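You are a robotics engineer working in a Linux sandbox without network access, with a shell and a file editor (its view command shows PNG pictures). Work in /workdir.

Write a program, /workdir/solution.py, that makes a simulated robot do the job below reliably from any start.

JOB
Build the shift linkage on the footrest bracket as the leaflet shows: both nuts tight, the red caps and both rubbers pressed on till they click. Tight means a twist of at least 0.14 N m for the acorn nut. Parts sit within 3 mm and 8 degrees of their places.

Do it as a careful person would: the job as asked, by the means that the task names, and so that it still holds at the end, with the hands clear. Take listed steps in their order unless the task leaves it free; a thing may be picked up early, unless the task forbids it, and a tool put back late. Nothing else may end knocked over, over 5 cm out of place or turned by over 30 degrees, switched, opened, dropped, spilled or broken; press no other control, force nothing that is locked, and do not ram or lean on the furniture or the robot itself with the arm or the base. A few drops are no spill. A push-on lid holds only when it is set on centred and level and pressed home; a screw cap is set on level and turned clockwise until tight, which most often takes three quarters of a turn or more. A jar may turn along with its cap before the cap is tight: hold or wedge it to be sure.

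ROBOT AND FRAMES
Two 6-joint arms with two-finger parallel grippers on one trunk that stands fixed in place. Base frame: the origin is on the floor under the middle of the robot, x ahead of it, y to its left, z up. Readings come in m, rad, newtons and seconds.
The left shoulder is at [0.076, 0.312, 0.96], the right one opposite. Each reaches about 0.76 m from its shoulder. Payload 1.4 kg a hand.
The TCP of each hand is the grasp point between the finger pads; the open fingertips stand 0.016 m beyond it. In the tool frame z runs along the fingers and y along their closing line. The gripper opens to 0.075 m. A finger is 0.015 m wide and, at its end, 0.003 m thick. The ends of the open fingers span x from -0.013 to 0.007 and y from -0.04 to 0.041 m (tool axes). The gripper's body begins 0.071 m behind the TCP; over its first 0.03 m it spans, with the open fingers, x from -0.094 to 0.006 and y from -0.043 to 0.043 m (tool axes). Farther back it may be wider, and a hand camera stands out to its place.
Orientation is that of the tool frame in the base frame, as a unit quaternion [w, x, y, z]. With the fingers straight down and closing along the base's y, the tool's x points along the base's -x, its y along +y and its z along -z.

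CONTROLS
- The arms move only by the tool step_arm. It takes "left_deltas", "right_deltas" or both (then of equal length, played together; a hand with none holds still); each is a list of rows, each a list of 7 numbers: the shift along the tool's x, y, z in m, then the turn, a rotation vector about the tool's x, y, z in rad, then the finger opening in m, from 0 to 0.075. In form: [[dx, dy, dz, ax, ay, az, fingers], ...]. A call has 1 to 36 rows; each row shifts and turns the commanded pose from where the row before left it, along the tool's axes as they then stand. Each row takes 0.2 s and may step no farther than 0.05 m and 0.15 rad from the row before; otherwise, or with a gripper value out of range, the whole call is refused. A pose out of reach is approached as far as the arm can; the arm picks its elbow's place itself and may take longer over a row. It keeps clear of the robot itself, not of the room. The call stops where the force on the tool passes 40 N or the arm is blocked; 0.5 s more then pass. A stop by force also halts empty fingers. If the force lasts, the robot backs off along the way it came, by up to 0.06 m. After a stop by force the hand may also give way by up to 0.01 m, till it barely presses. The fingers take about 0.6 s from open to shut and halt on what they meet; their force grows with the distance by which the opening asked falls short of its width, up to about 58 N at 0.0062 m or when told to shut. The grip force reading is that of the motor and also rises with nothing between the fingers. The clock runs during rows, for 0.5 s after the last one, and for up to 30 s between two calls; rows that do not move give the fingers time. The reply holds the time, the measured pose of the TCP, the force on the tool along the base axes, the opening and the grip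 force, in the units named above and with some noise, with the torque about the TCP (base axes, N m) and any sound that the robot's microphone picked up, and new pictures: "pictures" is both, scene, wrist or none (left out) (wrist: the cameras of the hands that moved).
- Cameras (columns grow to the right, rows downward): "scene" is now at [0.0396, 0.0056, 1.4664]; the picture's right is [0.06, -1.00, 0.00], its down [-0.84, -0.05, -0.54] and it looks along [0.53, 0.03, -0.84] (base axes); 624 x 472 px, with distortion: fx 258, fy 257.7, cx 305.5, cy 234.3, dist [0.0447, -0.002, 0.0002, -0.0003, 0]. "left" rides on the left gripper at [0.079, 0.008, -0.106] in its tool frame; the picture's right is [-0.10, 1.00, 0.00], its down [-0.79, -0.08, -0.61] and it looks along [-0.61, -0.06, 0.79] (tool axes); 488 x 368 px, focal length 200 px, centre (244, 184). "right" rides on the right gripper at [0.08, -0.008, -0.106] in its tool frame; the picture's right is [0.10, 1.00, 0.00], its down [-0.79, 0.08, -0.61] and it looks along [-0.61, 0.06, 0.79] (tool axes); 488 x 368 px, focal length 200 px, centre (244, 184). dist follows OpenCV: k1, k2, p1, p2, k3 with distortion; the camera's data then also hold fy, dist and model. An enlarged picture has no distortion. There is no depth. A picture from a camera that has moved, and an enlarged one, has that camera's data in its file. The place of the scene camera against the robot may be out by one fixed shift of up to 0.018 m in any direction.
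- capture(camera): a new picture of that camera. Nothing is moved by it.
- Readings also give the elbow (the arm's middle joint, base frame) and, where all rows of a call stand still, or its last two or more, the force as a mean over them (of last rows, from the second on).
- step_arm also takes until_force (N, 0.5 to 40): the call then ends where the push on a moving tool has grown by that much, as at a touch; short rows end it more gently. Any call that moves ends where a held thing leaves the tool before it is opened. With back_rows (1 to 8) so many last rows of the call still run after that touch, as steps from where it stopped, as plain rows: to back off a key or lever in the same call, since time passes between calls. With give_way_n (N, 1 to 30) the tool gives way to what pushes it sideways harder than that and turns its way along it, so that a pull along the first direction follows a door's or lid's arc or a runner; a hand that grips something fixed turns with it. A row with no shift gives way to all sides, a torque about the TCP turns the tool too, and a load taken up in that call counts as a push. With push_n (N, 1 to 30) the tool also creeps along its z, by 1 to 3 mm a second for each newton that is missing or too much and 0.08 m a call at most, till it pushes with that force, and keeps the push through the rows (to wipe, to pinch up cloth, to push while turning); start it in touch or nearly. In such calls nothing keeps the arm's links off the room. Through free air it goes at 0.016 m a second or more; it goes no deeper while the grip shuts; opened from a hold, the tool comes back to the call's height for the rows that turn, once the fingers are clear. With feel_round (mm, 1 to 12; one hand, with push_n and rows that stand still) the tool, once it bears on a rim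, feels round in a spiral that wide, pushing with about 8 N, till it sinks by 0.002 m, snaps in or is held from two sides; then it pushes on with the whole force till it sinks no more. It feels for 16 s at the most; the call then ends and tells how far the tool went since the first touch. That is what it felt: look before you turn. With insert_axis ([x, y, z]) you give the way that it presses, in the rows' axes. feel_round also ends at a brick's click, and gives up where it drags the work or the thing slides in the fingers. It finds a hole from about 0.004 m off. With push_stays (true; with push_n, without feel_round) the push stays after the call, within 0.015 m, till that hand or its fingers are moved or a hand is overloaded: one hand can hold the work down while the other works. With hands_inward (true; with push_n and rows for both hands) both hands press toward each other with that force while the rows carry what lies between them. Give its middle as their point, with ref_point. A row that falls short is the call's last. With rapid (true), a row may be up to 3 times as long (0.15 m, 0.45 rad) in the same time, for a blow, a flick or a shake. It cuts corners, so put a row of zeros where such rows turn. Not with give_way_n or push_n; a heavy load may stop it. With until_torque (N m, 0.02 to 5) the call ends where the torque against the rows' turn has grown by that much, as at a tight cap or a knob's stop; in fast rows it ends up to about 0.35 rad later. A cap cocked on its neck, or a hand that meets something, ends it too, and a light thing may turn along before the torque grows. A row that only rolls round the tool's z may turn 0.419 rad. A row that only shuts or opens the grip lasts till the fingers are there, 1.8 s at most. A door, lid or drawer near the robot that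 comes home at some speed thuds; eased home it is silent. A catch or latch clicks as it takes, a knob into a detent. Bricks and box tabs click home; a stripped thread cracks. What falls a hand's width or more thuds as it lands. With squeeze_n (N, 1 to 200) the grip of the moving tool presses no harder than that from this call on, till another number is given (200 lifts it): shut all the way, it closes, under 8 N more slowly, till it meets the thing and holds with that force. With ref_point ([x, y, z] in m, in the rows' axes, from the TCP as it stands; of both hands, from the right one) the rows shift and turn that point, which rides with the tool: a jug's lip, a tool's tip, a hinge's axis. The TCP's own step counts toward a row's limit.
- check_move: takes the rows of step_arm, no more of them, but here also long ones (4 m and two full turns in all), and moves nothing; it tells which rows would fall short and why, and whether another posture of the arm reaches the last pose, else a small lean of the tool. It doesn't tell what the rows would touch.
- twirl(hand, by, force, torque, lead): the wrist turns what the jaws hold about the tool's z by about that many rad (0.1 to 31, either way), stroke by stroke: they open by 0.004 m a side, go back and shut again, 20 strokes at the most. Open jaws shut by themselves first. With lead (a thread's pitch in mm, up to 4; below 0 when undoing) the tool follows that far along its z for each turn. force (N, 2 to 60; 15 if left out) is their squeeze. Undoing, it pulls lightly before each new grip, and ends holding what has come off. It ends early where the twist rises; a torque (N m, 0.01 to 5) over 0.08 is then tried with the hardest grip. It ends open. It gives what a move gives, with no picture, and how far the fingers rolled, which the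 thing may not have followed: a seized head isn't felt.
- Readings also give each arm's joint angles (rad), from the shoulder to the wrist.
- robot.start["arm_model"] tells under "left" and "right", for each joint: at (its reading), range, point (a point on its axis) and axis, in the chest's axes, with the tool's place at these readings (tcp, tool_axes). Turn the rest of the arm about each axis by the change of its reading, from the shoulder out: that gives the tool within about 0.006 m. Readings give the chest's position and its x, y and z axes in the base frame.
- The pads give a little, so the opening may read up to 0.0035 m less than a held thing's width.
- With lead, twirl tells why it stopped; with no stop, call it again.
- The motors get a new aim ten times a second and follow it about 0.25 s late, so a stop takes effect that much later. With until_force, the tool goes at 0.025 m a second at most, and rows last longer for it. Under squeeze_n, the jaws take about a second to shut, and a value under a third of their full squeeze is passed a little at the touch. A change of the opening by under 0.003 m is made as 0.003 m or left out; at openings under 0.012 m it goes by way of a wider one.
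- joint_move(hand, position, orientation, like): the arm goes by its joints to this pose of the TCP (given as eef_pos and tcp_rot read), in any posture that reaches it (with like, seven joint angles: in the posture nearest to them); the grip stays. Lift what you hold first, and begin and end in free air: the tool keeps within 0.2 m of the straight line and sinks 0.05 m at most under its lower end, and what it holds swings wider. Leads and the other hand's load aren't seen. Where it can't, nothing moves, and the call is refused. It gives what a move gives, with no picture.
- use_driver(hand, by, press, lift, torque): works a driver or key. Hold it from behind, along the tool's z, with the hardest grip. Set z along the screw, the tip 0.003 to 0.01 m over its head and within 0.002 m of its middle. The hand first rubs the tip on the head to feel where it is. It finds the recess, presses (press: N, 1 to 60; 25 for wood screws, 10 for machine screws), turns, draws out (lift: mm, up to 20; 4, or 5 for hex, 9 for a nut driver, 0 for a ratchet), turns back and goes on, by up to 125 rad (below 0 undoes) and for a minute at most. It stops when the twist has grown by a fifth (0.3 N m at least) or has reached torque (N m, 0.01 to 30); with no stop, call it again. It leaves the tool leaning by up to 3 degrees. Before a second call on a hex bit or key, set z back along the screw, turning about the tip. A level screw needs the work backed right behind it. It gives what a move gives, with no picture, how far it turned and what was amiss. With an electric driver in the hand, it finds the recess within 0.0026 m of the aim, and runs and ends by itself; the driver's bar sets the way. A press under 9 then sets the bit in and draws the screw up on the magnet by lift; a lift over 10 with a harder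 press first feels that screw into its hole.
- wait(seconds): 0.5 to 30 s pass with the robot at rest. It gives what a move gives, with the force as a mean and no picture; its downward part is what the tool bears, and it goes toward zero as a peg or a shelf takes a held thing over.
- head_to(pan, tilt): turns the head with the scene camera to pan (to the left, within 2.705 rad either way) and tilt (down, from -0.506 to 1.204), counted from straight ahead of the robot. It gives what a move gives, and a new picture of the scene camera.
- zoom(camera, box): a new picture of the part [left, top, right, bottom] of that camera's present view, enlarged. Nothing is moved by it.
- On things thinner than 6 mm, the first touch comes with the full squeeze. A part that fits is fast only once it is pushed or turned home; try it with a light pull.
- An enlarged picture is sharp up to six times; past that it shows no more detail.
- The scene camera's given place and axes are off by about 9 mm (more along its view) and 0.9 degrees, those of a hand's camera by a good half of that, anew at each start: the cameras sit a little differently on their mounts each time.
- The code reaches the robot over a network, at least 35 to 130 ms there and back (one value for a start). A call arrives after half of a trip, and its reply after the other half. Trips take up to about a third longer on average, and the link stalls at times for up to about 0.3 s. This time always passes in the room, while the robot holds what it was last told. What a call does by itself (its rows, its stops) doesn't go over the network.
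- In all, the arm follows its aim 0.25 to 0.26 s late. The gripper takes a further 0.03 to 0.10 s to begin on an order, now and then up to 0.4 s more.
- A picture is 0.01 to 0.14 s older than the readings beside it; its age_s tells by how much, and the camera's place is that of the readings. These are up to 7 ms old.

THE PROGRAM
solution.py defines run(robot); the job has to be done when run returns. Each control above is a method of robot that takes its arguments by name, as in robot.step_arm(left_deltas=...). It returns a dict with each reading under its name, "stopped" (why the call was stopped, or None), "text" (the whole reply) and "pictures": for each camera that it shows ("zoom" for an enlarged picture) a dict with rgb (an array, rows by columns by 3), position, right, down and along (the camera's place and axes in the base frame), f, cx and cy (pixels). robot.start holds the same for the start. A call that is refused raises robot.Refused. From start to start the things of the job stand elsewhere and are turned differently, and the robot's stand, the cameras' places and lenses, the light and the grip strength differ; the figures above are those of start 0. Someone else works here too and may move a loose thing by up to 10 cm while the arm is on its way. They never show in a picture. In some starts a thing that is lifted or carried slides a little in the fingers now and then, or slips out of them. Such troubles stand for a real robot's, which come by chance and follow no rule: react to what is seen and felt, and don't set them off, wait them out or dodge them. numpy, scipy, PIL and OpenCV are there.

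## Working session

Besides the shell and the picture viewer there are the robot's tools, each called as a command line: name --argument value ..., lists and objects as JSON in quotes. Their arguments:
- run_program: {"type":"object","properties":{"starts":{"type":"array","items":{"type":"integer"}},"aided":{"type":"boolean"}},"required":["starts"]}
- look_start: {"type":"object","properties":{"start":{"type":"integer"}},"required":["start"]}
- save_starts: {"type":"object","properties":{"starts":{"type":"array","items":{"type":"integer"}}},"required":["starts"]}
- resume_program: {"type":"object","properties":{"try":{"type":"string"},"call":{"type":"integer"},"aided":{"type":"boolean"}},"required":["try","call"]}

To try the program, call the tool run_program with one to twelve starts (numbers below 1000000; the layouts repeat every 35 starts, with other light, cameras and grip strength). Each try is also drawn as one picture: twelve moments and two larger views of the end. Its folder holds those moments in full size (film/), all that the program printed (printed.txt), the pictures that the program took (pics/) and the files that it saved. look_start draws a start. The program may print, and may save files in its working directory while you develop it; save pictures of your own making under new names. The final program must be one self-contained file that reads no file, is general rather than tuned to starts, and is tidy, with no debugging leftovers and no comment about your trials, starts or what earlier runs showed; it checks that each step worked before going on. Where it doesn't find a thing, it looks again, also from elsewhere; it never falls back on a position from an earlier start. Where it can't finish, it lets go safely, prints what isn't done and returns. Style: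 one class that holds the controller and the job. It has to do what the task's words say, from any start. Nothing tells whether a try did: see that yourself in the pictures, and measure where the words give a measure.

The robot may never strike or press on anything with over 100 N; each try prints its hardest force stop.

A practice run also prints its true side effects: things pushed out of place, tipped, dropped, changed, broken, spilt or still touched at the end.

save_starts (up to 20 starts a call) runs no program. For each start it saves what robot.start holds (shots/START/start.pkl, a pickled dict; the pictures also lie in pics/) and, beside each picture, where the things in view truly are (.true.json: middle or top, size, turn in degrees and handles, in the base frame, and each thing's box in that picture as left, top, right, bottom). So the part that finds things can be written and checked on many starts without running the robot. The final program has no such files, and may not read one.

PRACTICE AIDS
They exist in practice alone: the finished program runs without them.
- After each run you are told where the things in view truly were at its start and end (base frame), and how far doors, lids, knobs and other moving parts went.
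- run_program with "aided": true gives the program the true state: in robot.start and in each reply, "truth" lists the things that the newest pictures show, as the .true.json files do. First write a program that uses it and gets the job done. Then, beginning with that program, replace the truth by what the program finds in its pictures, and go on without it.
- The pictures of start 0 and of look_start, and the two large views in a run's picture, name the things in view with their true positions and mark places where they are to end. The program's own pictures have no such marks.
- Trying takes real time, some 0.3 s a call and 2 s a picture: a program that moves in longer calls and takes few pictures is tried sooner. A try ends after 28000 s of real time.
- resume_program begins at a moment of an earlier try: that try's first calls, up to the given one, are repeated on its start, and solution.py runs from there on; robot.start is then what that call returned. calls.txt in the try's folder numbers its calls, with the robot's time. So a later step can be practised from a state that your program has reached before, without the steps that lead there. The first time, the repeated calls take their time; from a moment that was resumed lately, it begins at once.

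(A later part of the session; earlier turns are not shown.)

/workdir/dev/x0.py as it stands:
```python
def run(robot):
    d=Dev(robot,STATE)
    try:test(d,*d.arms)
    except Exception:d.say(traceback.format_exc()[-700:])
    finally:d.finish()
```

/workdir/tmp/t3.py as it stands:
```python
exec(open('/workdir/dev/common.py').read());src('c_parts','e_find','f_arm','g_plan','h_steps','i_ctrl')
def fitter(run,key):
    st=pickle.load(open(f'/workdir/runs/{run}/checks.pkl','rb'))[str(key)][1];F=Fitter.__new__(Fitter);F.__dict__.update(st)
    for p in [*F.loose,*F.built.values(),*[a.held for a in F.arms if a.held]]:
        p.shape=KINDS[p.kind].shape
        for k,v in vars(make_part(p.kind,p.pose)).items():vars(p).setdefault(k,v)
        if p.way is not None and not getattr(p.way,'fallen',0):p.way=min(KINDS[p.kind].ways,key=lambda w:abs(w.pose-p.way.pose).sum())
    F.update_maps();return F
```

```bash
cd /workdir; sed -n 1,380p src/i_*.py
```

```text
class Fitter:
    """Drives the robot through the job."""

    def __init__(self, robot):
        self.robot = robot
        self.readings, self.clicks = {}, 0
        chest = np.array(robot.start["chest position"])
        self.arms = [make_arm(hand, make_chain(robot.start["arm_model"][hand], chest)) for hand in HANDS]
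        self.head = self.clutter = self.maps = self.first_scene = None
        self.loose, self.built, self.empty_spots, self.troubled = [], {}, [], set()
        self.take_in(robot.start)

    # ------------------------------------------------------------ talking to the robot

    def call(self, name, **arguments):
        try:
            reply = getattr(self.robot, name)(**arguments)
        except self.robot.Refused as refusal:
            raise RuntimeError(f"the robot refused: {refusal}") from refusal
        self.take_in(reply)
        return reply

    def take_in(self, reply):
        self.readings.update(reply)
        self.clicks += len(re.findall(r"heard:.*(?:snap|click)", reply["text"]))
        for arm in self.arms:
            q = backward(arm.chain, self.read_pose(arm))
            note_motion(arm, q if np.isfinite(q).all() else np.delete(self.reading(arm, "joint angles"), 2))

    def reading(self, arm, name):
        return np.array(self.readings[f"{arm.hand}_{name}"])

    def width(self, arm):
        return 1000 * float(self.reading(arm, "width"))

    def read_pose(self, arm):
        R = Rotation.from_quat(np.roll(self.reading(arm, "tcp_rot"), -1)).as_matrix()
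        return pose(self.reading(arm, "eef_pos") * 1000, R)

    def picture(self, camera):
        return make_view(self.call("capture", camera=camera)["pictures"][camera])

    def zoom(self, camera, view, pixel, factor):
        half = view.size / 2 / factor
        middle = np.clip(pixel, half, view.size - half)
        return make_view(self.call("zoom", camera=camera, box=[*map(float, middle - half), *map(float, middle + half)])
                         ["pictures"]["zoom"])

    # ------------------------------------------------------------ moving

    def follow(self, arm, path, **options):
        """Plays a path of joint readings as steps of the tool; returns why it was stopped, or None."""
        if not np.isfinite(path).all():
            raise RuntimeError(f"the {arm.hand} arm cannot reach that far")
        start, poses = arm.q, forward(arm.chain, refined(arm, path + arm.strain))[0]
        steps = inv(poses[:-1]) @ poses[1:]
        rows = np.c_[steps[:, :3, 3] / 1000, rotvec(steps[:, :3, :3]),
                     np.full(len(steps), 0 if arm.held else arm.opening / 1000)]
        reached = True
        for first in range(0, len(rows), 36):
            reply = self.call("step_arm", **{f"{arm.hand}_deltas": rows[first:first + 36].tolist()}, **options)
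            if arm.held and self.width(arm) < arm.held.width / 2:
                lost, arm.held, arm.opening, arm.strain = arm.held, None, 0, np.zeros(6)
                raise RuntimeError(f"the {lost.kind} has slipped out of the fingers")
            if reply["stopped"]:
                arm.strain = np.zeros(6)
                return reply["stopped"]
            reached &= "out of reach" not in reply["text"]
        arm.strain = (arm.strain + (path[-1] - path[0]) - (arm.q - start)) * reached
        return None

    def move(self, arm, goal, spacing=10, push=0, point=(0, 0, 0)):
        """Goes straight to a pose, and presses down at a point of the tool by push newtons more."""
        path = joints_for(arm, line(true_pose(arm), goal, spacing))
        return self.follow(arm, path + np.linspace(0, strain_for(arm, push, point), len(path)))

    def go_toward(self, arm, goal, **options):
        """Goes straight toward a pose as far as the arm reaches."""
        path = joints_for(arm, line(true_pose(arm), goal, 5))
        count = np.cumprod(joint_room(arm.chain, path) > 0).sum()
        if count > 1:
            self.follow(arm, path[:count], **options)

    def back_off(self, arm, distance):
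        self.go_toward(arm, drawn_back(true_pose(arm), distance))

    def stand(self, arm, rows=1, **options):
        return self.follow(arm, np.tile(arm.q, (rows + 1, 1)), **options)

    def relax(self, arm):
        """Takes back what the joints' aims have run ahead while the tool was held up."""
        self.follow(arm, np.linspace(arm.q, arm.q - arm.strain, 4))

    def travel(self, arm, goal):
        arm.strain = np.zeros(6)
        stop = self.follow(arm, route(arm, self.maps, goal))
        arm.strain = np.zeros(6)
        if stop or np.linalg.norm(gap(true_pose(arm), goal)[:3]) > 40:
            raise RuntimeError(f"the {arm.hand} arm was stopped on its way: {stop or 'out of reach'}")

    def park(self, arm):
        if abs(arm.q - arm.parked).max() > 0.1:
            self.travel(arm, true_pose(arm, arm.parked))

    def open_hand(self, arm, opening):
        arm.held, arm.opening = None, opening
        self.stand(arm, 2)

    def settle(self, arm, goal, tolerance):
        """Corrects by the joint readings until the tool is near a goal; True if it was there already.

        A tool that is held up from below is not pressed on.
        """
        for count in range(6):
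            error = gap(true_pose(arm), goal)
            if aim_depth(arm) > 10:
                error[2] = max(error[2], 0)
            if (abs(error) < np.repeat(tolerance, (2, 1, 3))).all():
                return count == 0
            self.move(arm, nudged(true_pose(arm), error * np.where(abs(error) > np.repeat((3, 0.02), 3), 1, GAINS)))
        return False

    def guide(self, arm, aim, tolerance, part=None):
        """Corrects and looks until the tool is where aim() wants it."""
        for _ in range(4):
            if self.settle(arm, aim(), tolerance):
                return
            self.look(arm, part)

    # ------------------------------------------------------------ seeing

    def find_station(self):
        """Finds the station with the head camera and tells the arms where they stand."""
        for arm in self.arms:
            self.follow(arm, np.array([arm.q, arm.parked]))
        for pan in (0.15, -0.25, 0.55):
            wide = make_view(self.call("head_to", pan=pan, tilt=0.98)["pictures"]["scene"])
            view = self.zoom("scene", wide, wide.centre, 465 / wide.f)
            station = target(STATION, EYE)
            guesses = [inv(view.pose) @ turn(EZ, pan - 0.15) @ pose([x, y, 744]) @ turn(EZ, yaw + 0.15 - pan)
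                       for x, y, yaw in product((400, 480, 560), (-80, 20, 120, 220), (-0.06, 0, 0.06))]
            self.head, _ = find_carrier([view], inv(guesses[16]), spread(200, 0.3), EYE, [station], (), guesses, 45, 2)
            if station.score > 0.3:
                self.head_views()
                work = view.pose @ inv(self.head)
                for arm in self.arms:
                    arm.base = pose(self.head[:3, 3]) @ turn(EZ, -heading(work)) @ pose(-view.pose[:3, 3])
                return
        raise RuntimeError("the bracket is not in sight")

    def close_views(self, name, wide, camera, focal_length):
        return [self.zoom(name, wide, project(wide, apply(inv(camera), spot)), focal_length / wide.f)
                for spot in product((-70, 130), (-290, 0, 290), (0,))]

    def head_views(self):
        wide = self.picture("scene")
        views = [self.zoom("scene", wide, wide.centre, 465 / wide.f), *self.close_views("scene", wide, self.head, 1400)]
        self.head, _ = match(views, self.head, spread(20, 0.03), EYE, [target(STATION, EYE)],
                             reaches=(20, 15, 11, 8, 5, 3, 2))
        return views

    def survey(self):
        """Finds the loose parts with the head camera, first where they were last seen."""
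        for arm in self.arms:
            self.park(arm)
        scene = overview(self.head_views(), self.head)
        self.clutter, self.first_scene = clutter_map(scene), self.first_scene or scene
        if "lever" in self.built:
            self.find_lever(scene)
        perched = [make_part(kind, pose(spot), KINDS[kind].ways[0]) for kind, spot in PERCHES.items()]
        known, self.loose, rivals = self.loose + perched, [], []
        for part in known:
            if part.kind in self.unseen() and not part.way.fallen:
                before = part.merit
                rate(part, scene, scene.tints.get(part.kind, scene.tints["any"]))
                if part.merit > max(before - 0.25, 0.7):
                    (rivals if part.kind in self.troubled and KINDS[part.kind].tumbles else self.loose).append(part)
        for kind in self.unseen():
            self.seek(scene, kind, rivals, novelty(scene, self.first_scene))
        self.update_maps()

    def find_lever(self, scene):
        """Finds how far the lever has swung on its pivot."""
        lever, back = self.built["lever"], inv(scene.camera)
        screens = moved([(FIXTURES, EYE, 0.15)] + [(p.shape, p.pose, 0.15) for p in self.built.values() if p is not lever], back)
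        swept = sweep(nearest_view(scene, lever), lever.shape, back @ lever.pose @ turns(120), 2, screens, keep=3)
        fits = [target(lever.shape, lever.pose @ turn(EZ, heading(inv(back @ lever.pose) @ T)), SWIVEL_DOUBT) for T in swept]
        for fit in fits:
            match(scene.close, scene.camera, spread(0, 0), EYE, [fit], screens, (4, 3, 2))
        if best_of(fits).score > 0.4:
            lever.pose = best_of(fits).pose

    def unseen(self):
        """The kinds of the parts that are neither built in nor found."""
        kinds = [step.kind for step in STEPS if step.name not in self.built]
        for part in self.loose:
            kinds.remove(part.kind)
        return sorted(kinds, key=SEARCH_ORDER.index)

    def seek(self, scene, kind, rivals, new):
        """Adds the likeliest part of a kind. After trouble with that kind, it may lie anyhow and on anything."""
        troubled, others = kind in self.troubled, [*self.loose, *self.built.values()]
        tint = free_tint(scene, kind, others, new * troubled)
        parts = candidates(scene.plan, tint, kind, KINDS[kind].ways, 9)
        for way in KINDS[kind].tumbles if troubled else ():
            parts += candidates(scene.plan, tint * (grown(cv2.medianBlur(new, 5), 12) > 0.25), kind, [way], 6)
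        ground = terrain(others) if troubled else None
        for part in parts:
            rate(part, scene, tint, ground)
        rivals = [part for part in rivals if part.kind == kind
                  and all(np.linalg.norm(middle_of(part) - middle_of(other)) > 12 for other in self.loose)]
        best = max(rivals + parts, default=None, key=lambda part: part.merit - 0.3 * self.misses(part.pose))
        if best and best.merit > (0.7 if troubled else 0.8):
            if best.way.fallen:
                best.way = fallen_way(KINDS[kind], best.pose)
            self.loose.append(best)

    def stances(self, arm, choices):
        """The tool poses, given for the left hand, that an arm can take on its own side."""
        T = np.array([pose(np.multiply(spot, [1, arm.side, 1])) @ downward(yaw * arm.side, lean)
                      for spot, yaw, lean in choices])
        return T[np.isfinite(stance_cost(arm, self.maps, T, 75, 0))]

    def find(self, kind):
        """The loose parts of a kind; where the head sees none, the hands look from over the tray."""
        self.survey()
        for arm in self.arms:
            for T in self.stances(arm, LOOKOUTS):
                if not any(part.kind == kind for part in self.loose):
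                    arm.opening = 75
                    self.travel(arm, T)
                    self.look(arm, close=False)
                    wide, camera = self.picture(arm.hand), true_pose(arm) @ arm.mount
                    scene = overview([wide, *self.close_views(arm.hand, wide, camera, 500)], camera)
                    self.seek(scene, kind, [], np.zeros_like(scene.tints["any"]))
                    self.update_maps()
            self.park(arm)
        return [part for part in self.loose if part.kind == kind]

    def update_maps(self, without=None):
        parts = [part for part in [*self.loose, *self.built.values()] if part is not without]
        self.maps = height_maps([(STATION, EYE)] + [(part.shape, part.pose) for part in parts], self.clutter)

    def calibrate(self, arm):
        """Finds the hand camera on its tool, and the arm's faults from views of the station."""
        self.open_hand(arm, 75)
        wide = self.picture(arm.hand)
        nominal = pose([79.5, 7.8 * arm.side, -106.2], (inv(self.read_pose(arm)) @ wide.pose)[:3, :3])
        view = self.zoom(arm.hand, wide, (244, 230), 2.2)
        arm.mount = find_mount(view, self.width(arm), nominal)
        seen = 0
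        for T in self.stances(arm, CALIBRATION_STANCES):
            self.travel(arm, T)
            seen += self.look(arm, close=False) > 0.35
        self.park(arm)
        if seen < 2:
            raise RuntimeError(f"the {arm.hand} hand's camera does not find the bracket")

    def close_up(self, arm, wide, point):
        return self.zoom(arm.hand, wide, project(wide, apply(inv(arm.mount), point)), 2.6)

    def look(self, arm, part=None, close=True):
        """Updates the poses of the tool, of what it holds, of what is built and of one loose part.

        Parts that are marked as astray are searched for. Returns the station's score.
        """
        views = [self.picture(arm.hand)]
        T, doubt = true_pose(arm), pose_doubt(arm)
        screens = hand_screens(self.width(arm))
        things = list(self.built.values())
        if arm.held:
            arm.held.shape = shape_in_grip(arm.held, self.width(arm))
            things.append(arm.held)
        station = target(STATION, EYE)
        targets = [station] + [target(p.shape, p.pose, p.doubt, riding=p is arm.held) for p in things]
        start = find_tool(views[0], T, doubt, arm.mount, targets, screens)
        if part:
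            screens += [(other.shape, inv(start) @ other.pose, 0.15) for other in self.loose
                        if other is not part and np.linalg.norm(gap(other.pose, part.pose)[:3]) < 130]
            camera = start @ arm.mount
            covers = moved(screens, inv(arm.mount)) + [(STATION, inv(camera), 0.15)]
            things.append(part)
            targets.append(follow_part(views[0], camera, part, covers))
        if close:
            focus = mouth(part, inv(start)) if part else mouth(arm.held, EYE) if arm.held else [0, 0, 18]
            views.append(self.close_up(arm, views[0], focus))
        T, information = match(views, T, doubt, arm.mount, targets, screens, (4, 3, 2, 2), start)
        pinned = arm.held and arm.held.kind == "rod" and arm.held.doubt is None
        if arm.held and not pinned and targets[len(self.built) + 1].score < 0.8 * arm.held.score:
            arm.held.astray = SLIDE_DOUBT
        lost = [(thing, found) for thing, found in zip(things, targets[1:]) if thing.astray is not None]
        for thing, found in lost:
            refit(views, T, arm.mount, found, targets, screens, thing.astray)
            thing.astray, thing.pose = None, found.pose
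        if lost:
            T, information = match(views, true_pose(arm), doubt, arm.mount, targets, screens, (3, 2, 2), T)
        if station.score > 0.3:
            note_sighting(arm, T, information)
        for thing, found in zip(things, targets[1:]):
            thing.score = found.score
            if found.score > 0.3 and found.doubt is not None:
                thing.pose = found.pose
                if thing is part:
                    thing.pose = true_pose(arm) @ inv(T) @ found.pose
                elif thing is arm.held:
                    thing.pose = along_sight(thing, found.pose, arm.mount[:3, 3], T[2, :3])
        return station.score

    # ------------------------------------------------------------ handling

    def check_direction(self, arm, part):
        """Makes sure, from close by, which end of a lying part is the open one."""
        T, axis = true_pose(arm), part.pose[:3, 2]
        view = self.close_up(arm, self.picture(arm.hand), apply(inv(T) @ part.pose, part.shape.points.mean(0)))
        part.trust += 0.1
        right_way_round(part, view, T @ arm.mount, moved(hand_screens(self.width(arm)), inv(arm.mount)))
        if part.pose[:3, 2] @ axis < 0:
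            part.trust = 1.0
            raise RuntimeError(f"the {part.kind} lies the other way round")

    def approach(self, arm, part, grip):
        """Brings the open fingers round a loose part, and sees to it that it is still there."""
        part.surveyed, part.score = part.pose, 0.0
        self.travel(arm, drawn_back(part.pose @ grip, 45))
        self.look(arm, part)
        if part.way.lying and part.score > 0.3:
            self.check_direction(arm, part)
        for distance, tolerance in ((30, (3, 5, 0.02)), (10, (2, 3, 0.015)), (0, (1.6, 1, 0.012))):
            self.guide(arm, lambda: drawn_back(part.pose @ grip, distance), tolerance, part)
            if distance and part.score < 0.3 or (abs(gap(part.surveyed, part.pose)) > np.repeat((15, 0.3), 3)).any():
                if self.misses(part.surveyed):
                    shun(part.way, grip)
                self.give_up(part, part.surveyed)
                self.back_off(arm, 45 - distance)
                raise RuntimeError(f"the {part.kind} is not where it was seen")
            if np.linalg.norm(gap(true_pose(arm), drawn_back(part.pose @ grip, distance))[:3]) > 12:
                shun(part.way, grip)
                self.back_off(arm, 45 - distance)
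                raise RuntimeError(f"the hand does not get to the {part.kind}")

    def misses(self, T):
        """How often a hand has come for a part at this pose in vain."""
        return sum(np.linalg.norm(T[:3, 3] - spot) < 10 for spot in self.empty_spots)

    def forget(self, part):
        self.loose = [other for other in self.loose if other is not part]

    def give_up(self, part, T):
        """Forgets a part that could not be taken at T, so that it is searched for afresh."""
        self.forget(part)
        self.empty_spots.append(T[:3, 3])

    def pick(self, part, plan):
        arm, grip = plan.arm, inv(part.pose) @ plan.pick
        arm.opening = plan.opening
        self.update_maps()
        self.approach(arm, part, grip)
        arm.opening = 0
        self.stand(arm, 3, squeeze_n=KINDS[part.kind].squeeze)
        if abs(self.width(arm) - plan.width + 1) > 4:
            shun(part.way, grip)
            self.forget(part)
            self.open_hand(arm, max(plan.opening, self.width(arm) + 6))
            self.back_off(arm, 45)
            raise RuntimeError(f"the fingers did not shut on the {part.kind}")
        self.look(arm, part)
        offset = (inv(true_pose(arm)) @ part.pose @ grip)[:3, 3] * [1, 0, 1]
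        held = arm.held = make_part(part.kind, pose(offset) @ inv(grip), part.way)
        held.grip, held.doubt, held.width, held.trust = held.pose, HELD_DOUBT, plan.width, part.trust
        arm.opening = self.width(arm)
        self.forget(part)
        self.update_maps()
        self.go_toward(arm, raised(true_pose(arm), 25))
        self.look(arm)

    def holder(self, arm, part, goal, free=False):
        """The tool pose that brings a part which rides with the tool to a goal."""
        return aligned(true_pose(arm) @ part.pose, goal, free) @ inv(part.pose)

    def height_over(self, arm, part, goal):
```

```bash
cd /workdir; sed -n 381,720p src/i_*.py
```

```text
        return apply(true_pose(arm) @ part.pose, part.lead)[2] - apply(goal, part.lead)[2]

    def let_go(self, arm, rise):
        self.relax(arm)
        self.open_hand(arm, arm.held.width + 9)
        self.back_off(arm, rise)

    def set_down(self, arm, goal, way):
        part, free = arm.held, KINDS[arm.held.kind].symmetry == ROUND
        self.travel(arm, raised(goal, 30) @ inv(part.grip))
        self.look(arm)
        for height, tolerance in ((10, (3, 3, 0.015)), (0, (3, 0.8, 0.012))):
            self.guide(arm, lambda: self.holder(arm, part, raised(goal, height), free), tolerance)
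        self.loose.append(make_part(part.kind, goal, way))
        self.loose[-1].trust = part.trust
        self.let_go(arm, 45)
        self.update_maps()

    def line_up(self, arm, part, track, height, free=False):
        """Brings a part onto its track, which gives its pose for each height over its seat."""
        self.guide(arm, lambda: self.holder(arm, part, track(height), free), (1, 1.5, 0.01))

    def feed(self, arm, part, track, bottom, free, stride, forces):
        """Lowers a part along its track toward a height; False if it is held up.

        Where it is held up, the push grows in steps of forces[0] to forces[1].
        """
        height, force = self.height_over(arm, part, track(0)), 0
        while height > bottom and force < forces[1] and not self.clicks:
            drop, push = (0, forces[0]) if force > 2 else (np.clip(height - bottom + 1, 2, stride), 0)
            here, lower = (self.holder(arm, part, track(level), free) for level in (height, height - drop))
            step = gap(here, lower) + gap(true_pose(arm), here) * GAINS
            self.move(arm, nudged(true_pose(arm), step), 3, push, apply(part.pose, part.lead))
            self.look(arm)
            before, height = height, self.height_over(arm, part, track(0))
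            force = max(0, force + push + SPRING * (drop - before + height))
        return height <= bottom or self.clicks > 0

    def tap_on(self, arm, track, height, enter, free):
        """Lines the held part up over a stud's top and lets it enter.

        Where it meets the top instead, it is lifted and aimed nearer to or farther from the camera.
        """
        part = arm.held
        for shift, force in TAPS:
            T = true_pose(arm)
            sight = apply(T, part.pose[:3, 3]) - apply(T, arm.mount[:3, 3])
            part.pose, part.doubt = pose(shift * unit(sight * [1, 1, 0]) @ T[:3, :3]) @ part.pose, None
            self.line_up(arm, part, track, height + 3.5, free)
            if enter(force):
                return
            self.relax(arm)
            self.move(arm, self.holder(arm, part, track(height + 6), free))
            part.doubt = HELD_DOUBT
            arm.doubt[24:, 24:] += np.diag(PLAY ** 2)
            self.look(arm)
        part.trust = -0.5
        raise RuntimeError(f"the {part.kind} does not go on")

    def swing(self, arm, axis, angle, **options):
        """Sets the fingers, then turns the tool about an upright axis through a point."""
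        angles = np.r_[0, np.linspace(0, angle, int(abs(angle) / 0.105) + 2)]
        spins = pose(axis) @ turn(EZ, angles) @ pose(-axis)
        return self.follow(arm, joints_for(arm, spins @ true_pose(arm)), **options)

    def twist(self, arm):
        """The wrist's torque against a clockwise turn."""
        return -self.reading(arm, "torque") @ self.read_pose(arm)[:3, 2]

    def catch_thread(self, arm, step, force):
        """Turns the nut by one stroke under a push; True if it then stands a light pull."""
        seat = self.seat(step)
        self.feed(arm, arm.held, partial(raised, seat), 0, True, 2.5, (1, force))
        if self.height_over(arm, arm.held, seat) > step.entry + 2.5:
            return False
        self.swing(arm, seat[:3, 3], -STROKE)
        self.relax(arm)
        before = self.height_over(arm, arm.held, seat)
        self.move(arm, true_pose(arm), push=-6, point=arm.held.pose[:3, 3])
        caught = self.height_over(arm, arm.held, seat) < before + 3
        if caught:
            self.relax(arm)
        else:
            arm.strain = np.zeros(6)
            self.swing(arm, seat[:3, 3], STROKE)
        return caught

    def tighten(self, arm, axis, idle):
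        """Turns on by small steps; True once the nut has twice borne well over the twist that is asked for."""
        firm = 0
        for _ in range(10):
            self.swing(arm, axis, -0.03, squeeze_n=45)
            self.stand(arm, 2)
            firm += self.twist(arm) - idle > 1.5 * TIGHT
            if firm == 2:
                return True
        return False

    def screw_down(self, arm, seat):
        """Turns the held nut, which has caught its thread, down stroke by stroke; True once it is tight.

        The fingertips follow the nut down, and stay clear of what it is screwed against.
        """
        nut, axis, T = arm.held, seat[:3, 3], true_pose(arm)
        lowest = pose(axis) @ turn(EZ, STROKE) @ pose(R=T[:3, :3]) @ pose([7 * T[2, 0] - 0.5, 0, -16])
        arm.held, idle, on_flats, tight = None, [], True, False
        for count in range(60):
            start = raised(lowest, max(12.5 - count / 4, 5.5))
            arm.opening, arm.strain = nut.width + 11, np.zeros(6)
            self.swing(arm, axis, gap(true_pose(arm), start)[5])
            if count % 4 == 0 or not on_flats:
                self.look(arm)
            self.settle(arm, start, (1.8, 1.8, 0.03))
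            arm.opening = 0
            stop = self.swing(arm, axis, -STROKE, until_torque=TIGHT, squeeze_n=20)
            on_flats = self.width(arm) > nut.width - 1.7
            if on_flats and not stop:
                idle.append(self.twist(arm))
            elif on_flats and self.tighten(arm, axis, np.median(idle or [0.05])):
                tight = True
                break
        arm.held, arm.strain = nut, np.zeros(6)
        return tight

    def hook_on(self, arm, step, flip):
        """Lowers the rod aslant onto the lever's pin, draws the lever round by it and finds the other pin."""
        def pin(part, height):
            return np.r_[apply(part.pose, [-CRANK, 0, 0])[:2], 42 + height]

        def first(height):
            return rod_pose(pin(lever, height), pin(crank, height + 11)) @ turn(EZ, flip)

        def second(height):
            return rod_pose(pin(crank, height), pin(lever, min(height, hooked))) @ turn(EZ, flip + np.pi)

        def enter(force):
            return self.feed(arm, rod, track, bottom, False, 2.5, (1, force + 2))

        rod, lever, crank, hooked = arm.held, self.built["lever"], self.built["shift arm"], 9.5
        for track, end, bottom in ((first, 70, hooked), (second, -70, step.entry - 3.5)):
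            rod.lead = apply(turn(EZ, -flip), end * EY)
            self.tap_on(arm, track, step.entry - 0.5, enter, False)
            for _ in range(int(abs(heading(lever.pose)) / 0.1) if track is first else 0):
                lever.pose = lever.pose @ turn(EZ, -np.clip(heading(lever.pose), -0.1, 0.1))
                self.settle(arm, self.holder(arm, rod, first(hooked)), (2, 2, 0.02))
                self.look(arm)
        rod.lead = np.zeros(3)
        self.feed(arm, rod, second, 1, False, 4, (2, 10))
        lever.astray = LEVER_ASTRAY
        self.look(arm)
        if self.height_over(arm, rod, second(0)) > 5 or abs(heading(lever.pose)) > 8 * DEG:
            raise RuntimeError("an eye of the rod has missed its pin")
        return second(0)

    def press_home(self, step):
        """Presses a part that stands on its stud with the shut fingertips until it clicks."""
        part = self.built[step.name]
        seat, length = self.seat(step), part.shape.points[:, 2].max()
        height = part.pose[2, 3] - seat[2, 3]
        self.update_maps(without=part)
        arm, T = plan_press(self.arms, self.maps, apply(seat, length * EZ), height + 20)
        self.update_maps()
        arm.opening = 0
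        self.travel(arm, raised(T, height + 20))
        self.look(arm)
        under, track = make_part(part.kind, inv(T) @ seat), partial(self.seat, step)
        self.line_up(arm, under, track, height + 5, True)
        self.feed(arm, under, track, -8, True, 5, (4, 36))
        part.fast = self.clicks > 0
        height = 0 if part.fast else self.height_over(arm, under, self.seat(step))
        part.pose = raised(aligned(part.pose, self.seat(step), True), max(height, 0))
        if height < -4.5:
            del self.built[step.name]
        self.update_maps()
        self.relax(arm)
        self.go_toward(arm, raised(true_pose(arm), 30))
        if not part.fast:
            raise RuntimeError("it has not clicked")
        self.look(arm)

    def seat(self, step, height=0, flip=0):
        return raised((self.built[step.on].pose if step.on else EYE) @ step.seat @ turn(EZ, flip), height)

    def slide_on(self, arm, step, track, free):
        """Lets the held part enter its stud, then the close fit lower down, and pushes it toward its seat."""
        def enter(force):
            forces = (1, force) if height == step.entry else (3, force + 8)
            return self.feed(arm, part, track, height - depth, free, 2.5, forces)

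        part, depth = arm.held, 8 if KINDS[step.kind].soft else 3
        for height in sorted({step.entry, step.snug}, reverse=True):
            self.tap_on(arm, track, height, enter, free)
        self.feed(arm, part, track, step.short + 1, free, 7, (3, 12 if step.kind in PUSH_FITS else 32))
        if step.kind not in PUSH_FITS and self.height_over(arm, part, track(0)) > step.short + 5:
            raise RuntimeError(f"the {part.kind} sticks on its way down")

    def place(self, step, plan):
        arm, part, free = plan.arm, plan.arm.held, step.turns == ROUND
        flip = heading(inv(self.seat(step)) @ plan.goal)
        flip -= wrap(flip, 2 * np.pi / step.turns)
        track = partial(self.seat, step, flip=flip)
        self.travel(arm, raised(plan.place, step.rise))
        if step.kind == "rod" or step.on == "lever":
            self.built["lever"].astray = LEVER_ASTRAY
        if step.kind == "cap":
            self.built[step.on].doubt = SWIVEL_DOUBT
        self.look(arm)
        self.clicks, fast = 0, True
        if step.kind == "rod":
            self.leave(arm, step, self.hook_on(arm, step, flip), fast)
            return
        if step.kind == "nut":
            self.tap_on(arm, track, step.entry, partial(self.catch_thread, arm, step), free)
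            fast = self.screw_down(arm, track(0))
        else:
            self.slide_on(arm, step, track, free)
            fast = step.kind not in PUSH_FITS or self.clicks > 0
        self.leave(arm, step, aligned(true_pose(arm) @ part.pose, track(0), free), fast)

    def leave(self, arm, step, seat, fast):
        """Lets go of a part that is on its stud, and looks whether it has stayed there."""
        height = 0 if fast else max(0, self.height_over(arm, arm.held, seat))
        part = self.built[step.name] = make_part(step.kind, raised(seat, height))
        part.fast = fast
        self.update_maps()
        self.let_go(arm, 40)
        if step.name == "pivot nut":
            lever = self.built["lever"]
            lever.pose, lever.doubt = STEPS[1].seat @ turn(EZ, heading(lever.pose)), SWIVEL_DOUBT
        part.doubt = LOOSE_LEVER_DOUBT if step.kind == "lever" else None
        part.astray = spread((0.3, 0.3, 0.7 if fast else 3), (0.03, 0.03, 0.05))
        self.look(arm)
        if step.kind != "lever":
            part.pose = raised(aligned(part.pose, seat, True), 0 if fast else max(0, part.pose[2, 3] - seat[2, 3]))
        if part.score < 0.2 and step.kind not in PUSH_FITS:
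            del self.built[step.name]
            raise RuntimeError("it is not on its stud")
        self.update_maps()

    def transfer(self, step):
        """Takes a loose part to its seat, or to a place from where a new grip gets it there."""
        parts, seat = self.find(step.kind), self.seat(step)
        if not parts:
            raise RuntimeError(f"no {step.kind} is in sight")
        part = min(parts, key=lambda part: (self.misses(part.pose), np.linalg.norm(part.pose[:2, 3] - seat[:2, 3])))
        self.update_maps(without=part)
        plan = plan_step(self.arms, self.maps, part, step, seat)
        if not plan:
            self.give_up(part, part.pose)
            raise RuntimeError(f"no grip brings the {part.kind} to its place")
        arm = plan.arm
        try:
            self.pick(part, plan)
            if plan.way is None:
                self.place(step, plan)
            else:
                self.set_down(arm, plan.goal, plan.way)
        except RuntimeError as trouble:
            if not arm.held:
                raise
            self.report(step, trouble)
            shun(part.way, inv(arm.held.grip))
            self.relax(arm)
            self.go_toward(arm, raised(true_pose(arm), 25))
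            self.set_down(arm, plan.pick @ arm.held.grip, part.way)

    def report(self, step, trouble):
        print(f"{step.name}: {trouble}")
        self.troubled.add(step.kind)

    def done(self, step):
        return step.name in self.built and self.built[step.name].fast

    def carry_out(self, step):
        for _ in range(TRIES):
            try:
                self.clear_hands()
                if step.name not in self.built:
                    self.transfer(step)
                elif step.kind in PUSH_FITS:
                    self.press_home(step)
            except RuntimeError as trouble:
                self.report(step, trouble)
            if self.done(step):
                return
        raise RuntimeError(f"the {step.name} is given up")

    def clear_hands(self):
        """Lowers what a hand still holds till it bears on something, lets go and parks both arms."""
        for arm in self.arms:
            if arm.held:
                lowest = apply(true_pose(arm) @ arm.held.pose, arm.held.shape.points)[:, 2].min()
                self.go_toward(arm, raised(true_pose(arm), -max(lowest, 1)), until_force=12)
                self.let_go(arm, 40)
            self.park(arm)

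    def prepare(self):
        self.find_station()
        self.survey()
        for arm in self.arms:
            self.calibrate(arm)

    def build(self):
        self.prepare()
        for step in STEPS:
            self.carry_out(step)

    def work(self):
        for stage in (self.build, self.clear_hands):
            try:
                stage()
            except RuntimeError as trouble:
                print(trouble)
        missing = [step.name for step in STEPS if not self.done(step)]
        print("Not done: " + ", ".join(missing) if missing else "The shift linkage is built.")


def run(robot):
    Fitter(robot).work()
```

```bash
cd /workdir; cat tmp/ed2.py | head -30; cat dev/fg.py; cat tmp/t10.py; cat dev/fall.py; cat dev/r1.py; df -h . | tail -1
```

```text
exec(open('/workdir/dev/sub.py').read())
def between(f,a,b,new):
    f=__import__('glob').glob('/workdir/src/'+f+'*')[0];s=open(f).read();i=s.index(a);j=s.index(b,i) if b else len(s);open(f,'w').write(s[:i]+new+s[j:])
sub('c_', '''        solid(rectangle(39.91, 39.91, (-75, 255)), 1.57, 8)]''', '''        solid(rectangle(39.91, 39.91, (-75, 255)), 1.57, 8),
        solid(rectangle(28, 16, (-75, 255)), 8, 14, rims="", sides=False)]''')
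sub('c_', '''            *dome(9.15, 10.8, 18.9)]''', '''            *dome(9.15, 10.8, 18.9), cylinder(5.2, 0, 10, rims="l", bore=True)]''')
sub('c_', '''cylinder(7.5, 11.7, 14, top=1, rims="")]''', '''cylinder(7.5, 11.7, 14, top=1, rims=""), cylinder(3.2, 0, 9, rims="l", bore=True)]''')
between('c_', 'def make_kind(', 'def make_part(', '''def make_way(T, symmetry, fallen=False):
    """How a part rests: turned tells whether its heading matters, lying whether its ends can be mixed up."""
    lying = abs(T[2, 2]) < 0.5 and not fallen
    return Record(pose=T, fallen=fallen, lying=lying, turned=symmetry < ROUND or lying or fallen)


def with_grips(way, rests, shape):
    """Gives a way those grips of some rests in which the open hand does not touch the part."""
    grips, widths, costs = (np.concatenate([vars(each)[name] for each in rests]) for name in ("grips", "widths", "costs"))
    points = apply(grips, hand_points(widths + 10))
    free = np.all([(points @ s.faces.T - s.offsets > 2).any(-1)
                   | (np.linalg.norm(points - s.middle, axis=-1) > s.radius + 2) for s in shape.solids], (0, 2))
    way.grips, way.widths, way.costs = grips[free], widths[free], costs[free]
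    return way


def make_kind(solids, symmetry, squeeze, *ways, soft=0, tumbles=(), handles=()):
    """A kind of part, with a list of rests for each way in which it comes.

    soft is the diameter of one that gives in a grip. tumbles are the tilts and spins, in degrees, at which
    it may lie after a fall, and handles the middles and diameters of round places to take it by then.
    """
    shape = make_shape(solids)
# fg.py run:checkpoint ... : redo the survey after a checkpoint, list candidates of the troubled kind, draw the best
__name__='x';exec(open('/workdir/dev/ff.py').read());exec(open('/workdir/tmp/t3.py').read().split('\n',1)[1]);ims=[];_rate=rate
for a in sys.argv[1:]:
    r,key=a.split(':');n=pickle.load(open(f'/workdir/runs/{r}/checks.pkl','rb'))[key][0];F=fitter(r,key);h=[h for h in pickle.load(open(f'/workdir/runs/{r}/heads.pkl','rb')) if h['n']>n][0]
    F.first_scene=overview([unpack(v) for v in F.first['views']],F.first['head']);V=[unpack(v) for v in h['views']];F.head=h['head'];F.head_views=lambda:V;F.park=lambda a:0;R=[];t0=time.time()
    def rate(p,*a):_rate(p,*a);R.append(p)
    F.survey();sc=overview(V,F.head)
    for kind in F.troubled:
        T=[t for t in h['things'] if NAMES.get(t['name'])==kind];c=lambda p:apply(p.pose,(p.shape.points.max(0)+p.shape.points.min(0))/2)
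        def err(p):t=min(T,key=lambda t:np.linalg.norm(np.array(t['centre'])*1000-h['S']-c(p)));return f"{p.merit:.2f} t{np.arccos(min(1,p.pose[2,2]))/DEG:.0f}/{t['tilt']} e{np.linalg.norm(np.array(t['centre'])*1000-h['S']-c(p)):.0f}"
        P=sorted([p for p in R if p.kind==kind],key=lambda p:-p.merit);print(a,f'{time.time()-t0:.0f}s',[err(p) for p in F.loose if p.kind==kind],'|',[err(p) for p in P[:7]])
        for p in [p for p in F.loose if p.kind==kind]:
            v=nearest_view(sc,p);u=project(v,apply(inv(F.head),c(p)));w=int(min(130,max(32,1.3*np.ptp(p.shape.points,axis=0).max())));k=160/w
            im=cv2.resize(cv2.getRectSubPix(v.rgb,(2*w,2*w),tuple(map(float,u))),(320,320),interpolation=cv2.INTER_CUBIC);im=(255*(im/255)**.7).astype(np.uint8)
            for q in outline(v,p.shape,inv(F.head)@p.pose)[1]:cv2.circle(im,tuple(((q-u+w)*k).round().astype(int)),1,(0,255,0),-1)
            ims.append(im)
save('a.png',tile(ims,min(4,len(ims))))
__name__='x';exec(open('/workdir/dev/ff.py').read());exec(open('/workdir/tmp/t3.py').read().split('\n',1)[1])
for r in sys.argv[1:]:
    H=pickle.load(open(f'/workdir/runs/{r}/heads.pkl','rb'));h=H[-1];F=setup(h,H[1]);F.troubled=set(KINDS);F.survey()
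    G=fitter(r,'dropped' if r[:3]=='043' else 'end');F.arms=G.arms
    for p in F.loose:
        if p.way.fallen:
            F.update_maps(without=p);t0=time.time();P=plans_to_right(F.arms,F.maps,p);b=min(P,key=lambda b:b.total,default=None)
            print(r,p.kind,f'{p.merit:.2f} t{np.arccos(p.pose[2,2])/DEG:.0f} grips {len(p.way.grips)} plans {len(P)} {time.time()-t0:.0f}s',b and f'{b.arm.hand} cost {b.cost:.1f} w{b.width} left {np.arccos(min(1,b.goal[2,2]))/DEG:.0f} at {b.goal[:3,3].round()} pick z{b.pick[:3,2]} y{b.pick[2,1]:.2f} place z{b.place[:3,2]}',flush=True)
_print=print
def run(robot):
    global print
    d=Dev(robot,STATE);t0=time.time()
    def print(*a):d.note('SAID',*a);_print(d.n,*a)
    def true(kind):return [f"{fmt(np.array(t['centre'])*1000-d.S)}t{t['tilt']:.0f}" for t in d.things.values() if NAMES.get(t['name'])==kind]
    try:
        d.prepare();d.checkpoint('ready');rng=np.random.default_rng(int(d.S[1]+d.S[0]+d.loose[0].pose[0,3])+2000)
        for kind in rng.permutation(['bushing','lever','arm','nut','cap','washer','rod'])[:4]:
            kind=str(kind);K=KINDS[kind];step=[s for s in STEPS if s.kind==kind][0];d.troubled=set()
            try:
                d.clear_hands();part=d.find(kind)[0];d.update_maps(without=part);plan=None
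                for tilt,h in ([(rng.choice([0,20]),40)]*4 if kind in PERCHES else [(rng.choice([80,115]),50),(80,50),(70,50),(60,45),(45,60)]):
                    spots=np.array([[*(part.pose[:2,3]*rng.uniform(.55,.95)+rng.normal(0,15,2)),0] for _ in range(3)])
                    R=turn(EX,tilt*DEG)@(turns(1) if K.symmetry>2 else turn(EZ,np.array([0,25,-25,155,180,205])*DEG));R=raised(R,h-apply(R,K.shape.points)[...,2].min(-1))
                    goals=(pose(spots)[:,None,None]@turns(12)[:,None]@R).reshape(-1,4,4);goals=goals[overhead(d.maps,apply(goals,K.shape.points[::6]),3).min(1)>8]
                    P=transfers(d.arms,d.maps,K,part.way,part.pose[None],goals,K.symmetry,20) if len(goals) else 0
                    if P:plan=min(P.values(),key=lambda p:p.cost);break
                if plan is None:d.say('no plan',kind);continue
                plan.way=None;d.pick(part,plan);d.travel(plan.arm,plan.place);d.open_hand(plan.arm,min(75,plan.width+22));d.back_off(plan.arm,40);d.troubled={kind}
            except RuntimeError as e:d.say('while dropping',kind,e);continue
            for k in range(6):
                try:
                    d.clear_hands();d.checkpoint(f'{kind}{k}');P=d.find(kind);F=[p for p in P if p.way.fallen]
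                    d.say(kind,'true',*true(kind),'seen',*[f"{fmt(apply(p.pose,(p.shape.points.max(0)+p.shape.points.min(0))/2))}t{np.arccos(min(1,p.pose[2,2]))/DEG:.0f}m{p.merit:.2f}" for p in P])
                    if not F:break
                    d.find=lambda kind:F
                    try:d.transfer(step) if not step.on else d.transfer(Record(**{**vars(step),'on':None}))
                    finally:del d.find
                except RuntimeError as e:d.say(kind,e)
        d.clear_hands()
    except Exception:print(traceback.format_exc()[-600:])
    finally:d.finish();_print(f'{time.time()-t0:.0f}s real {time.process_time():.0f}s cpu')
_print=print
def run(robot):
    global print
    d=Dev(robot,STATE);t0=time.time()
    def print(*a):d.note('SAID',*a);_print(d.n,*a)
    try:d.work()
    except Exception:print(traceback.format_exc()[-600:])
    finally:d.checkpoint('end');d.finish();_print(f'{time.time()-t0:.0f}s real {time.process_time():.0f}s cpu')
/dev/vda        252G  4.6G   77G   6% /
```

```bash
cd /workdir; cat dev/hooks.py; cat dev/st.py; cat dev/build.py
```

```text
import pickle,json,time,traceback,base64,zlib,copy as _copy
np.set_printoptions(suppress=True,precision=2,linewidth=220)
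U=np.array([1,1,1,DEG,DEG,DEG])
def fmt(v):return '['+' '.join(f'{x:.1f}' for x in np.ravel(v))+']'
LAST=[];_match=match
def match(views,carrier,doubt,mount,targets,screens=(),*a,**k):
    r=_match(views,carrier,doubt,mount,targets,screens,*a,**k)
    if targets[0].shape is STATION:LAST[:]=views,targets,r[0],screens
    return r
class Dev(Fitter):
    n=0;tag='';S=None;first=None
    def __init__(s,robot,state=None):
        s.looks=[];s.lines=[];s.things={};s.checks={};s.heads=[]
        if state is None:Fitter.__init__(s,robot)
        else:
            s.__dict__.update(pickle.loads(zlib.decompress(base64.b64decode(state))));s.robot=robot;s.clicks=0
            for p in [*s.loose,*s.built.values(),*[a.held for a in s.arms if a.held]]:
                p.shape=KINDS[p.kind].shape;p.astray=None;p.trust=getattr(p,'trust',0.);p.doubt=getattr(p,'doubt',{'lever':LOOSE_LEVER_DOUBT,'arm':SWIVEL_DOUBT}.get(p.kind))
                for k,v in vars(make_part(p.kind,p.pose)).items():vars(p).setdefault(k,v)
                if p.way is not None and not getattr(p.way,'fallen',0):p.way=min(KINDS[p.kind].ways,key=lambda w:abs(w.pose-p.way.pose).sum())
            vars(s).setdefault('troubled',set());s.first_scene=overview([unpack(v) for v in s.first['views']],s.first['head'])
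            s.take_in(robot.start);s.update_maps()
    def note(s,*a):s.lines.append(f'{s.n:4d} '+' '.join(map(str,a)))
    def say(s,*a):s.note(*a);print(s.n,*a)
    def checkpoint(s,name):
        d={k:v for k,v in s.__dict__.items() if k not in('robot','looks','lines','checks','maps','seen','heads','call','truth','survey','first_scene','find')}
        d['readings']={k:v for k,v in s.readings.items() if k not in('pictures','text','arm_model','truth')}
        big=[s.first,s.clutter,s.things,*[x for K in KINDS.values() for x in(K.shape,*K.ways)],*[a.chain for a in s.arms]]
        s.checks[str(name)]=(s.n,_copy.deepcopy(d,{id(b):b for b in big}))
        if isinstance(name,str):s.note('CHECKPOINT',name)
    def call(s,name,**kw):
        s.n+=1;r=Fitter.call(s,name,**kw)
        if name not in('zoom','capture'):
            h=kw.get('hand') or('left' if 'left_deltas' in kw else 'right');rows=np.array(kw.get(h+'_deltas',[[0]*7]));a=s.arms[h=='right']
            extra=[l for l in r['text'].split('\n') if not l.startswith(('time_s','left_','right_','chest','head pan','left joints','right joints','truth'))]
            s.note(name[:4],h[0],len(rows),'cmd',fmt(true_pose(a)[:3,:3]@rows[:,:3].sum(0)*1000),'at',fmt(true_pose(a)[:3,3]),'F',fmt(s.reading(a,'ft_force')),'T',s.reading(a,'torque'),'w',f"{s.reading(a,'width')*1000:.1f}/{s.reading(a,'grip_force'):.0f}",{k:v for k,v in kw.items() if 'deltas' not in k} or '',str(r['stopped'] or '')[:200],' '.join(extra)[:300])
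        if r.get('truth'):
            s.truth=r['truth']
        return r
    def head_views(s):
        s.things={};call=s.call
        def spy(name,**kw):
            r=call(name,**kw)
            for t in r.get('truth') or []:s.things[t['name'],round(t['centre'][0],3),round(t['centre'][1],3)]=t
            return r
        s.call=spy
        try:V=Fitter.head_views(s)
        finally:del s.call
        if s.S is None and s.things:s.S=station_of({'truth':list(s.things.values())})
        s.heads.append(dict(n=s.n,views=[pack(v) for v in V],head=s.head,S=s.S,things=list(s.things.values()),built={k:(p.kind,p.pose) for k,p in s.built.items()}))
        if s.clutter is None:s.first=s.heads[-1]
        return V
    def look(s,arm,part=None,close=True):
        T0=true_pose(arm);sc=Fitter.look(s,arm,part,close);V,tg,T,scr=LAST
        names=['station']+[p.kind for p in [*s.built.values(),*filter(None,[arm.held,part])]]
        s.looks.append(dict(n=s.n,hand=arm.hand,views=[pack(v) for v in V],T=T,mount=arm.mount,width=1000*s.reading(arm,'width'),targets=[(k,t.pose,t.riding,t.score) for k,t in zip(names,tg)],loose=bool(part)))
        o=f'    look sc {sc:.2f}/{tg[0].count} d {fmt(gap(T0,T)/U)} aim {aim_depth(arm):.1f}'
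        if s.built:o+=' built '+' '.join(f'{p.score:.2f}' for p in s.built.values())
        if 'lever' in s.built:o+=f" lv {heading(s.built['lever'].pose)/DEG:.1f}"
        if part:o+=f' {part.kind} {part.score:.2f} at {fmt(part.pose[:3,3])} {heading(part.pose)/DEG:.1f}'
        if arm.held:P=true_pose(arm)@arm.held.pose;o+=f' held {arm.held.score:.2f} slid {fmt(gap(arm.held.grip,arm.held.pose)/U)} at {fmt(P[:3,3])} tilt {fmt(P[:2,2]/DEG)} yaw {heading(P)/DEG:.1f}'
        s.note(o+s.truly(arm));s.checkpoint(s.n);return sc
    def truly(s,arm):
        if not arm.held or s.S is None:return ''
        P=(true_pose(arm)@arm.held.pose)[:3,3];c=[t for t in getattr(s,'truth',[]) if NAMES.get(t['name'])==arm.held.kind]
        if not c:return ''
        t=min(c,key=lambda t:np.linalg.norm(np.array(t['centre'])*1000-s.S-P))
        return f" TRUE {fmt(np.array(t['centre'])*1000-s.S)} t{t['tilt']} y{t['yaw']+90}"
    def pick(s,part,plan):
        s.note('PICK',part.kind,plan.arm.hand,'cost',round(plan.cost,2),'relay' if plan.way else 'direct','from',fmt(part.pose[:3,3]),'z',fmt(plan.pick[:3,2]*10),'x',fmt(plan.pick[:3,0]*10),'place z',fmt(plan.place[:3,2]*10),'x',fmt(plan.place[:3,0]*10),'open',plan.opening)
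        return Fitter.pick(s,part,plan)
    def place(s,step,plan):
        s.note('PLACE',step.name);Fitter.place(s,step,plan);b=s.built[step.name];s.note('BUILT',step.name,f'{b.score:.2f}',fmt(gap(s.seat(step),b.pose)/U),b.fast)
    def press_home(s,step):
        s.checkpoint('press '+step.name);s.note('PRESS',step.name);Fitter.press_home(s,step)
    def tap_on(s,arm,seat,height,enter,free):
        def spy(force):
            r=enter(force);s.note('TAP',force,r);return r
        return Fitter.tap_on(s,arm,seat,height,spy,free)
    def carry_out(s,step):
        if step.name in s.built and s.built[step.name].fast:return
        s.checkpoint(step.name);s.note('STEP',step.name,f'cpu {time.process_time():.0f} sim {s.readings["time_s"]:.0f}');Fitter.carry_out(s,step);s.finish()
    def prepare(s):
        if s.head is None:Fitter.prepare(s)
    def survey(s):
        s.checkpoint(f'survey{s.n}');Fitter.survey(s);o=[]
        T=truth_parts(list(s.things.values()),s.S) if s.things and s.S is not None else []
        for p in s.loose:
            m=p.shape.points.mean(0);e=min([np.linalg.norm(apply(t.pose,m)-apply(p.pose,m)) for t in T if t.kind==p.kind],default=0)
            o.append(f'{p.kind[:3]} {p.merit:.2f}'+(f' t{p.trust:.2f}' if p.way.lying else f' F{np.arccos(p.pose[2,2])/DEG:.0f}' if p.way.fallen else '')+(f'({e:.0f}mm)' if e>3 else ''))
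        s.note('SURVEY',*o)
        if s.things and s.S is not None:s.note('TRUTH',*[f"{NAMES[t['name']][:3]}{fmt(np.array(t['centre'])*1000-s.S)}t{t['tilt']:.0f}" for t in s.things.values() if t['name'] in NAMES and (abs(t['centre'][0]*1000-s.S[0])<75 and abs(t['centre'][1]*1000-s.S[1])<140 or t['tilt']>3 and 'rubber' not in t['name'])])
    def finish(s):
        open('log.txt','w').write('\n'.join(s.lines)+'\n');pickle.dump(s.looks,open('looks.pkl','wb'));pickle.dump(s.checks,open('checks.pkl','wb'));pickle.dump(s.heads,open('heads.pkl','wb'))
def pack(v):return dict(jpg=cv2.imencode('.jpg',v.rgb,[cv2.IMWRITE_JPEG_QUALITY,96,cv2.IMWRITE_JPEG_SAMPLING_FACTOR,cv2.IMWRITE_JPEG_SAMPLING_FACTOR_444])[1],f=v.f,centre=v.centre)
def unpack(d):return make_view(dict(rgb=cv2.imdecode(d['jpg'],1),f=d['f'],cx=d['centre'][0]+.5,cy=d['centre'][1]+.5,position=[0,0,0],right=EX,down=EY,along=EZ))
def station_of(r):
    for t in r['truth']:
        if t['name']=='washer rest':return np.array(t['centre'])*1000-[-75,255,7]
    for t in r['truth']:
        if t['name']=='shift rod':return np.array(t['centre'])*1000-[120,-10,20]
# st.py RUN : per step: calls, taps, held-part bias near the seat (est - true; along-sight, across, z)
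exec(open('/workdir/dev/common.py').read());src('c_parts');import re
def arr(s):return np.array(s.split(),float)
for d in sorted(glob.glob(f'/workdir/runs/{sys.argv[1]}*/log.txt')):
    print(d.split('/')[-2]);rows=[];cur=None
    for l in open(d):
        n=int(l.split()[0]) if l.split()[0].isdigit() else 0
        if m:=re.search(r'PICK (.*?) (left|right) cost (\S+) (\w+) from \[(.*?)\].*place z \[(.*?)\] x \[(.*?)\]',l):
            cur=dict(kind=m[1],hand=m[2][0],n=n,how=m[4],src=arr(m[5]),z=arr(m[6])/10,x=arr(m[7])/10,e=[],taps=0,said='',end=n,place=0);rows.append(cur)
        if not cur:continue
        if 'PLACE' in l:cur['place']=n
        if 'TAP' in l:cur['taps']+=1
        if 'SAID' in l and not cur['said'] and 'built' not in l:cur['said']=l.split('SAID')[1].strip()[:50]
        if 'BUILT' in l or 'SAID' in l and cur['end']==cur['n']:cur['end']=n
        if m:=re.search(r'held \S+ slid \[(.*?)\] at \[(.*?)\] tilt \[(.*?)\] yaw (\S+) TRUE \[(.*?)\]',l):
            P=arr(m[2]);K=KINDS[cur['kind']].shape.points;t=arr(m[3])*DEG;T=pose(P,rot([-t[1],t[0],0])@rot([0,0,float(m[4])*DEG]))
            if cur['place'] and abs(P[1])<130 and P[2]<112:cur['e'].append(apply(T,(K.max(0)+K.min(0))/2)-arr(m[5]))
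    for r in rows:
        o=''
        if r['e']:
            e=np.mean(r['e'][:6],0);s=unit((106*r['z']-79.5*r['x'])*[1,1,0]);o=f"far {e@s:4.1f} side {np.cross(s,e)[2]:4.1f} z {e[2]:4.1f}"
        print(f" {r['n']:4d} {r['kind'][:6]:6s} {r['hand']} {r['how'][0]} from {r['src'][0]:4.0f},{r['src'][1]:4.0f} pick {r['place']-r['n'] if r['place'] else 0:3d} place {r['end']-r['place'] if r['place'] else 0:3d} taps {r['taps']} {o} {r['said']}")
import sys,glob,pickle,base64,zlib
s='\n\n\n'.join(open(f).read().strip('\n') for f in sorted(glob.glob('/workdir/src/*.py')))+'\n'
if len(sys.argv)>1:
    s+='\n\n'+open('/workdir/dev/hooks.py').read()+open('/workdir/dev/truth.py').read()
    st=None
    if len(sys.argv)>3:
        n,b=pickle.load(open(glob.glob(f'/workdir/runs/{sys.argv[2]}*/checks.pkl')[0],'rb'))[sys.argv[3]];b.get('first') or b.update(first=pickle.load(open(glob.glob(f'/workdir/runs/{sys.argv[2]}*/heads.pkl')[0],'rb'))[1]);b=pickle.dumps(b);st=base64.b64encode(zlib.compress(b)).decode();print('call',n)
    s+=f'STATE={st!r}\n'+open(f'/workdir/dev/{sys.argv[1]}.py').read()
    if 'def run(' not in open(f'/workdir/dev/{sys.argv[1]}.py').read():s+=open('/workdir/dev/x0.py').read()
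open('/workdir/solution.py','w').write(s)
```

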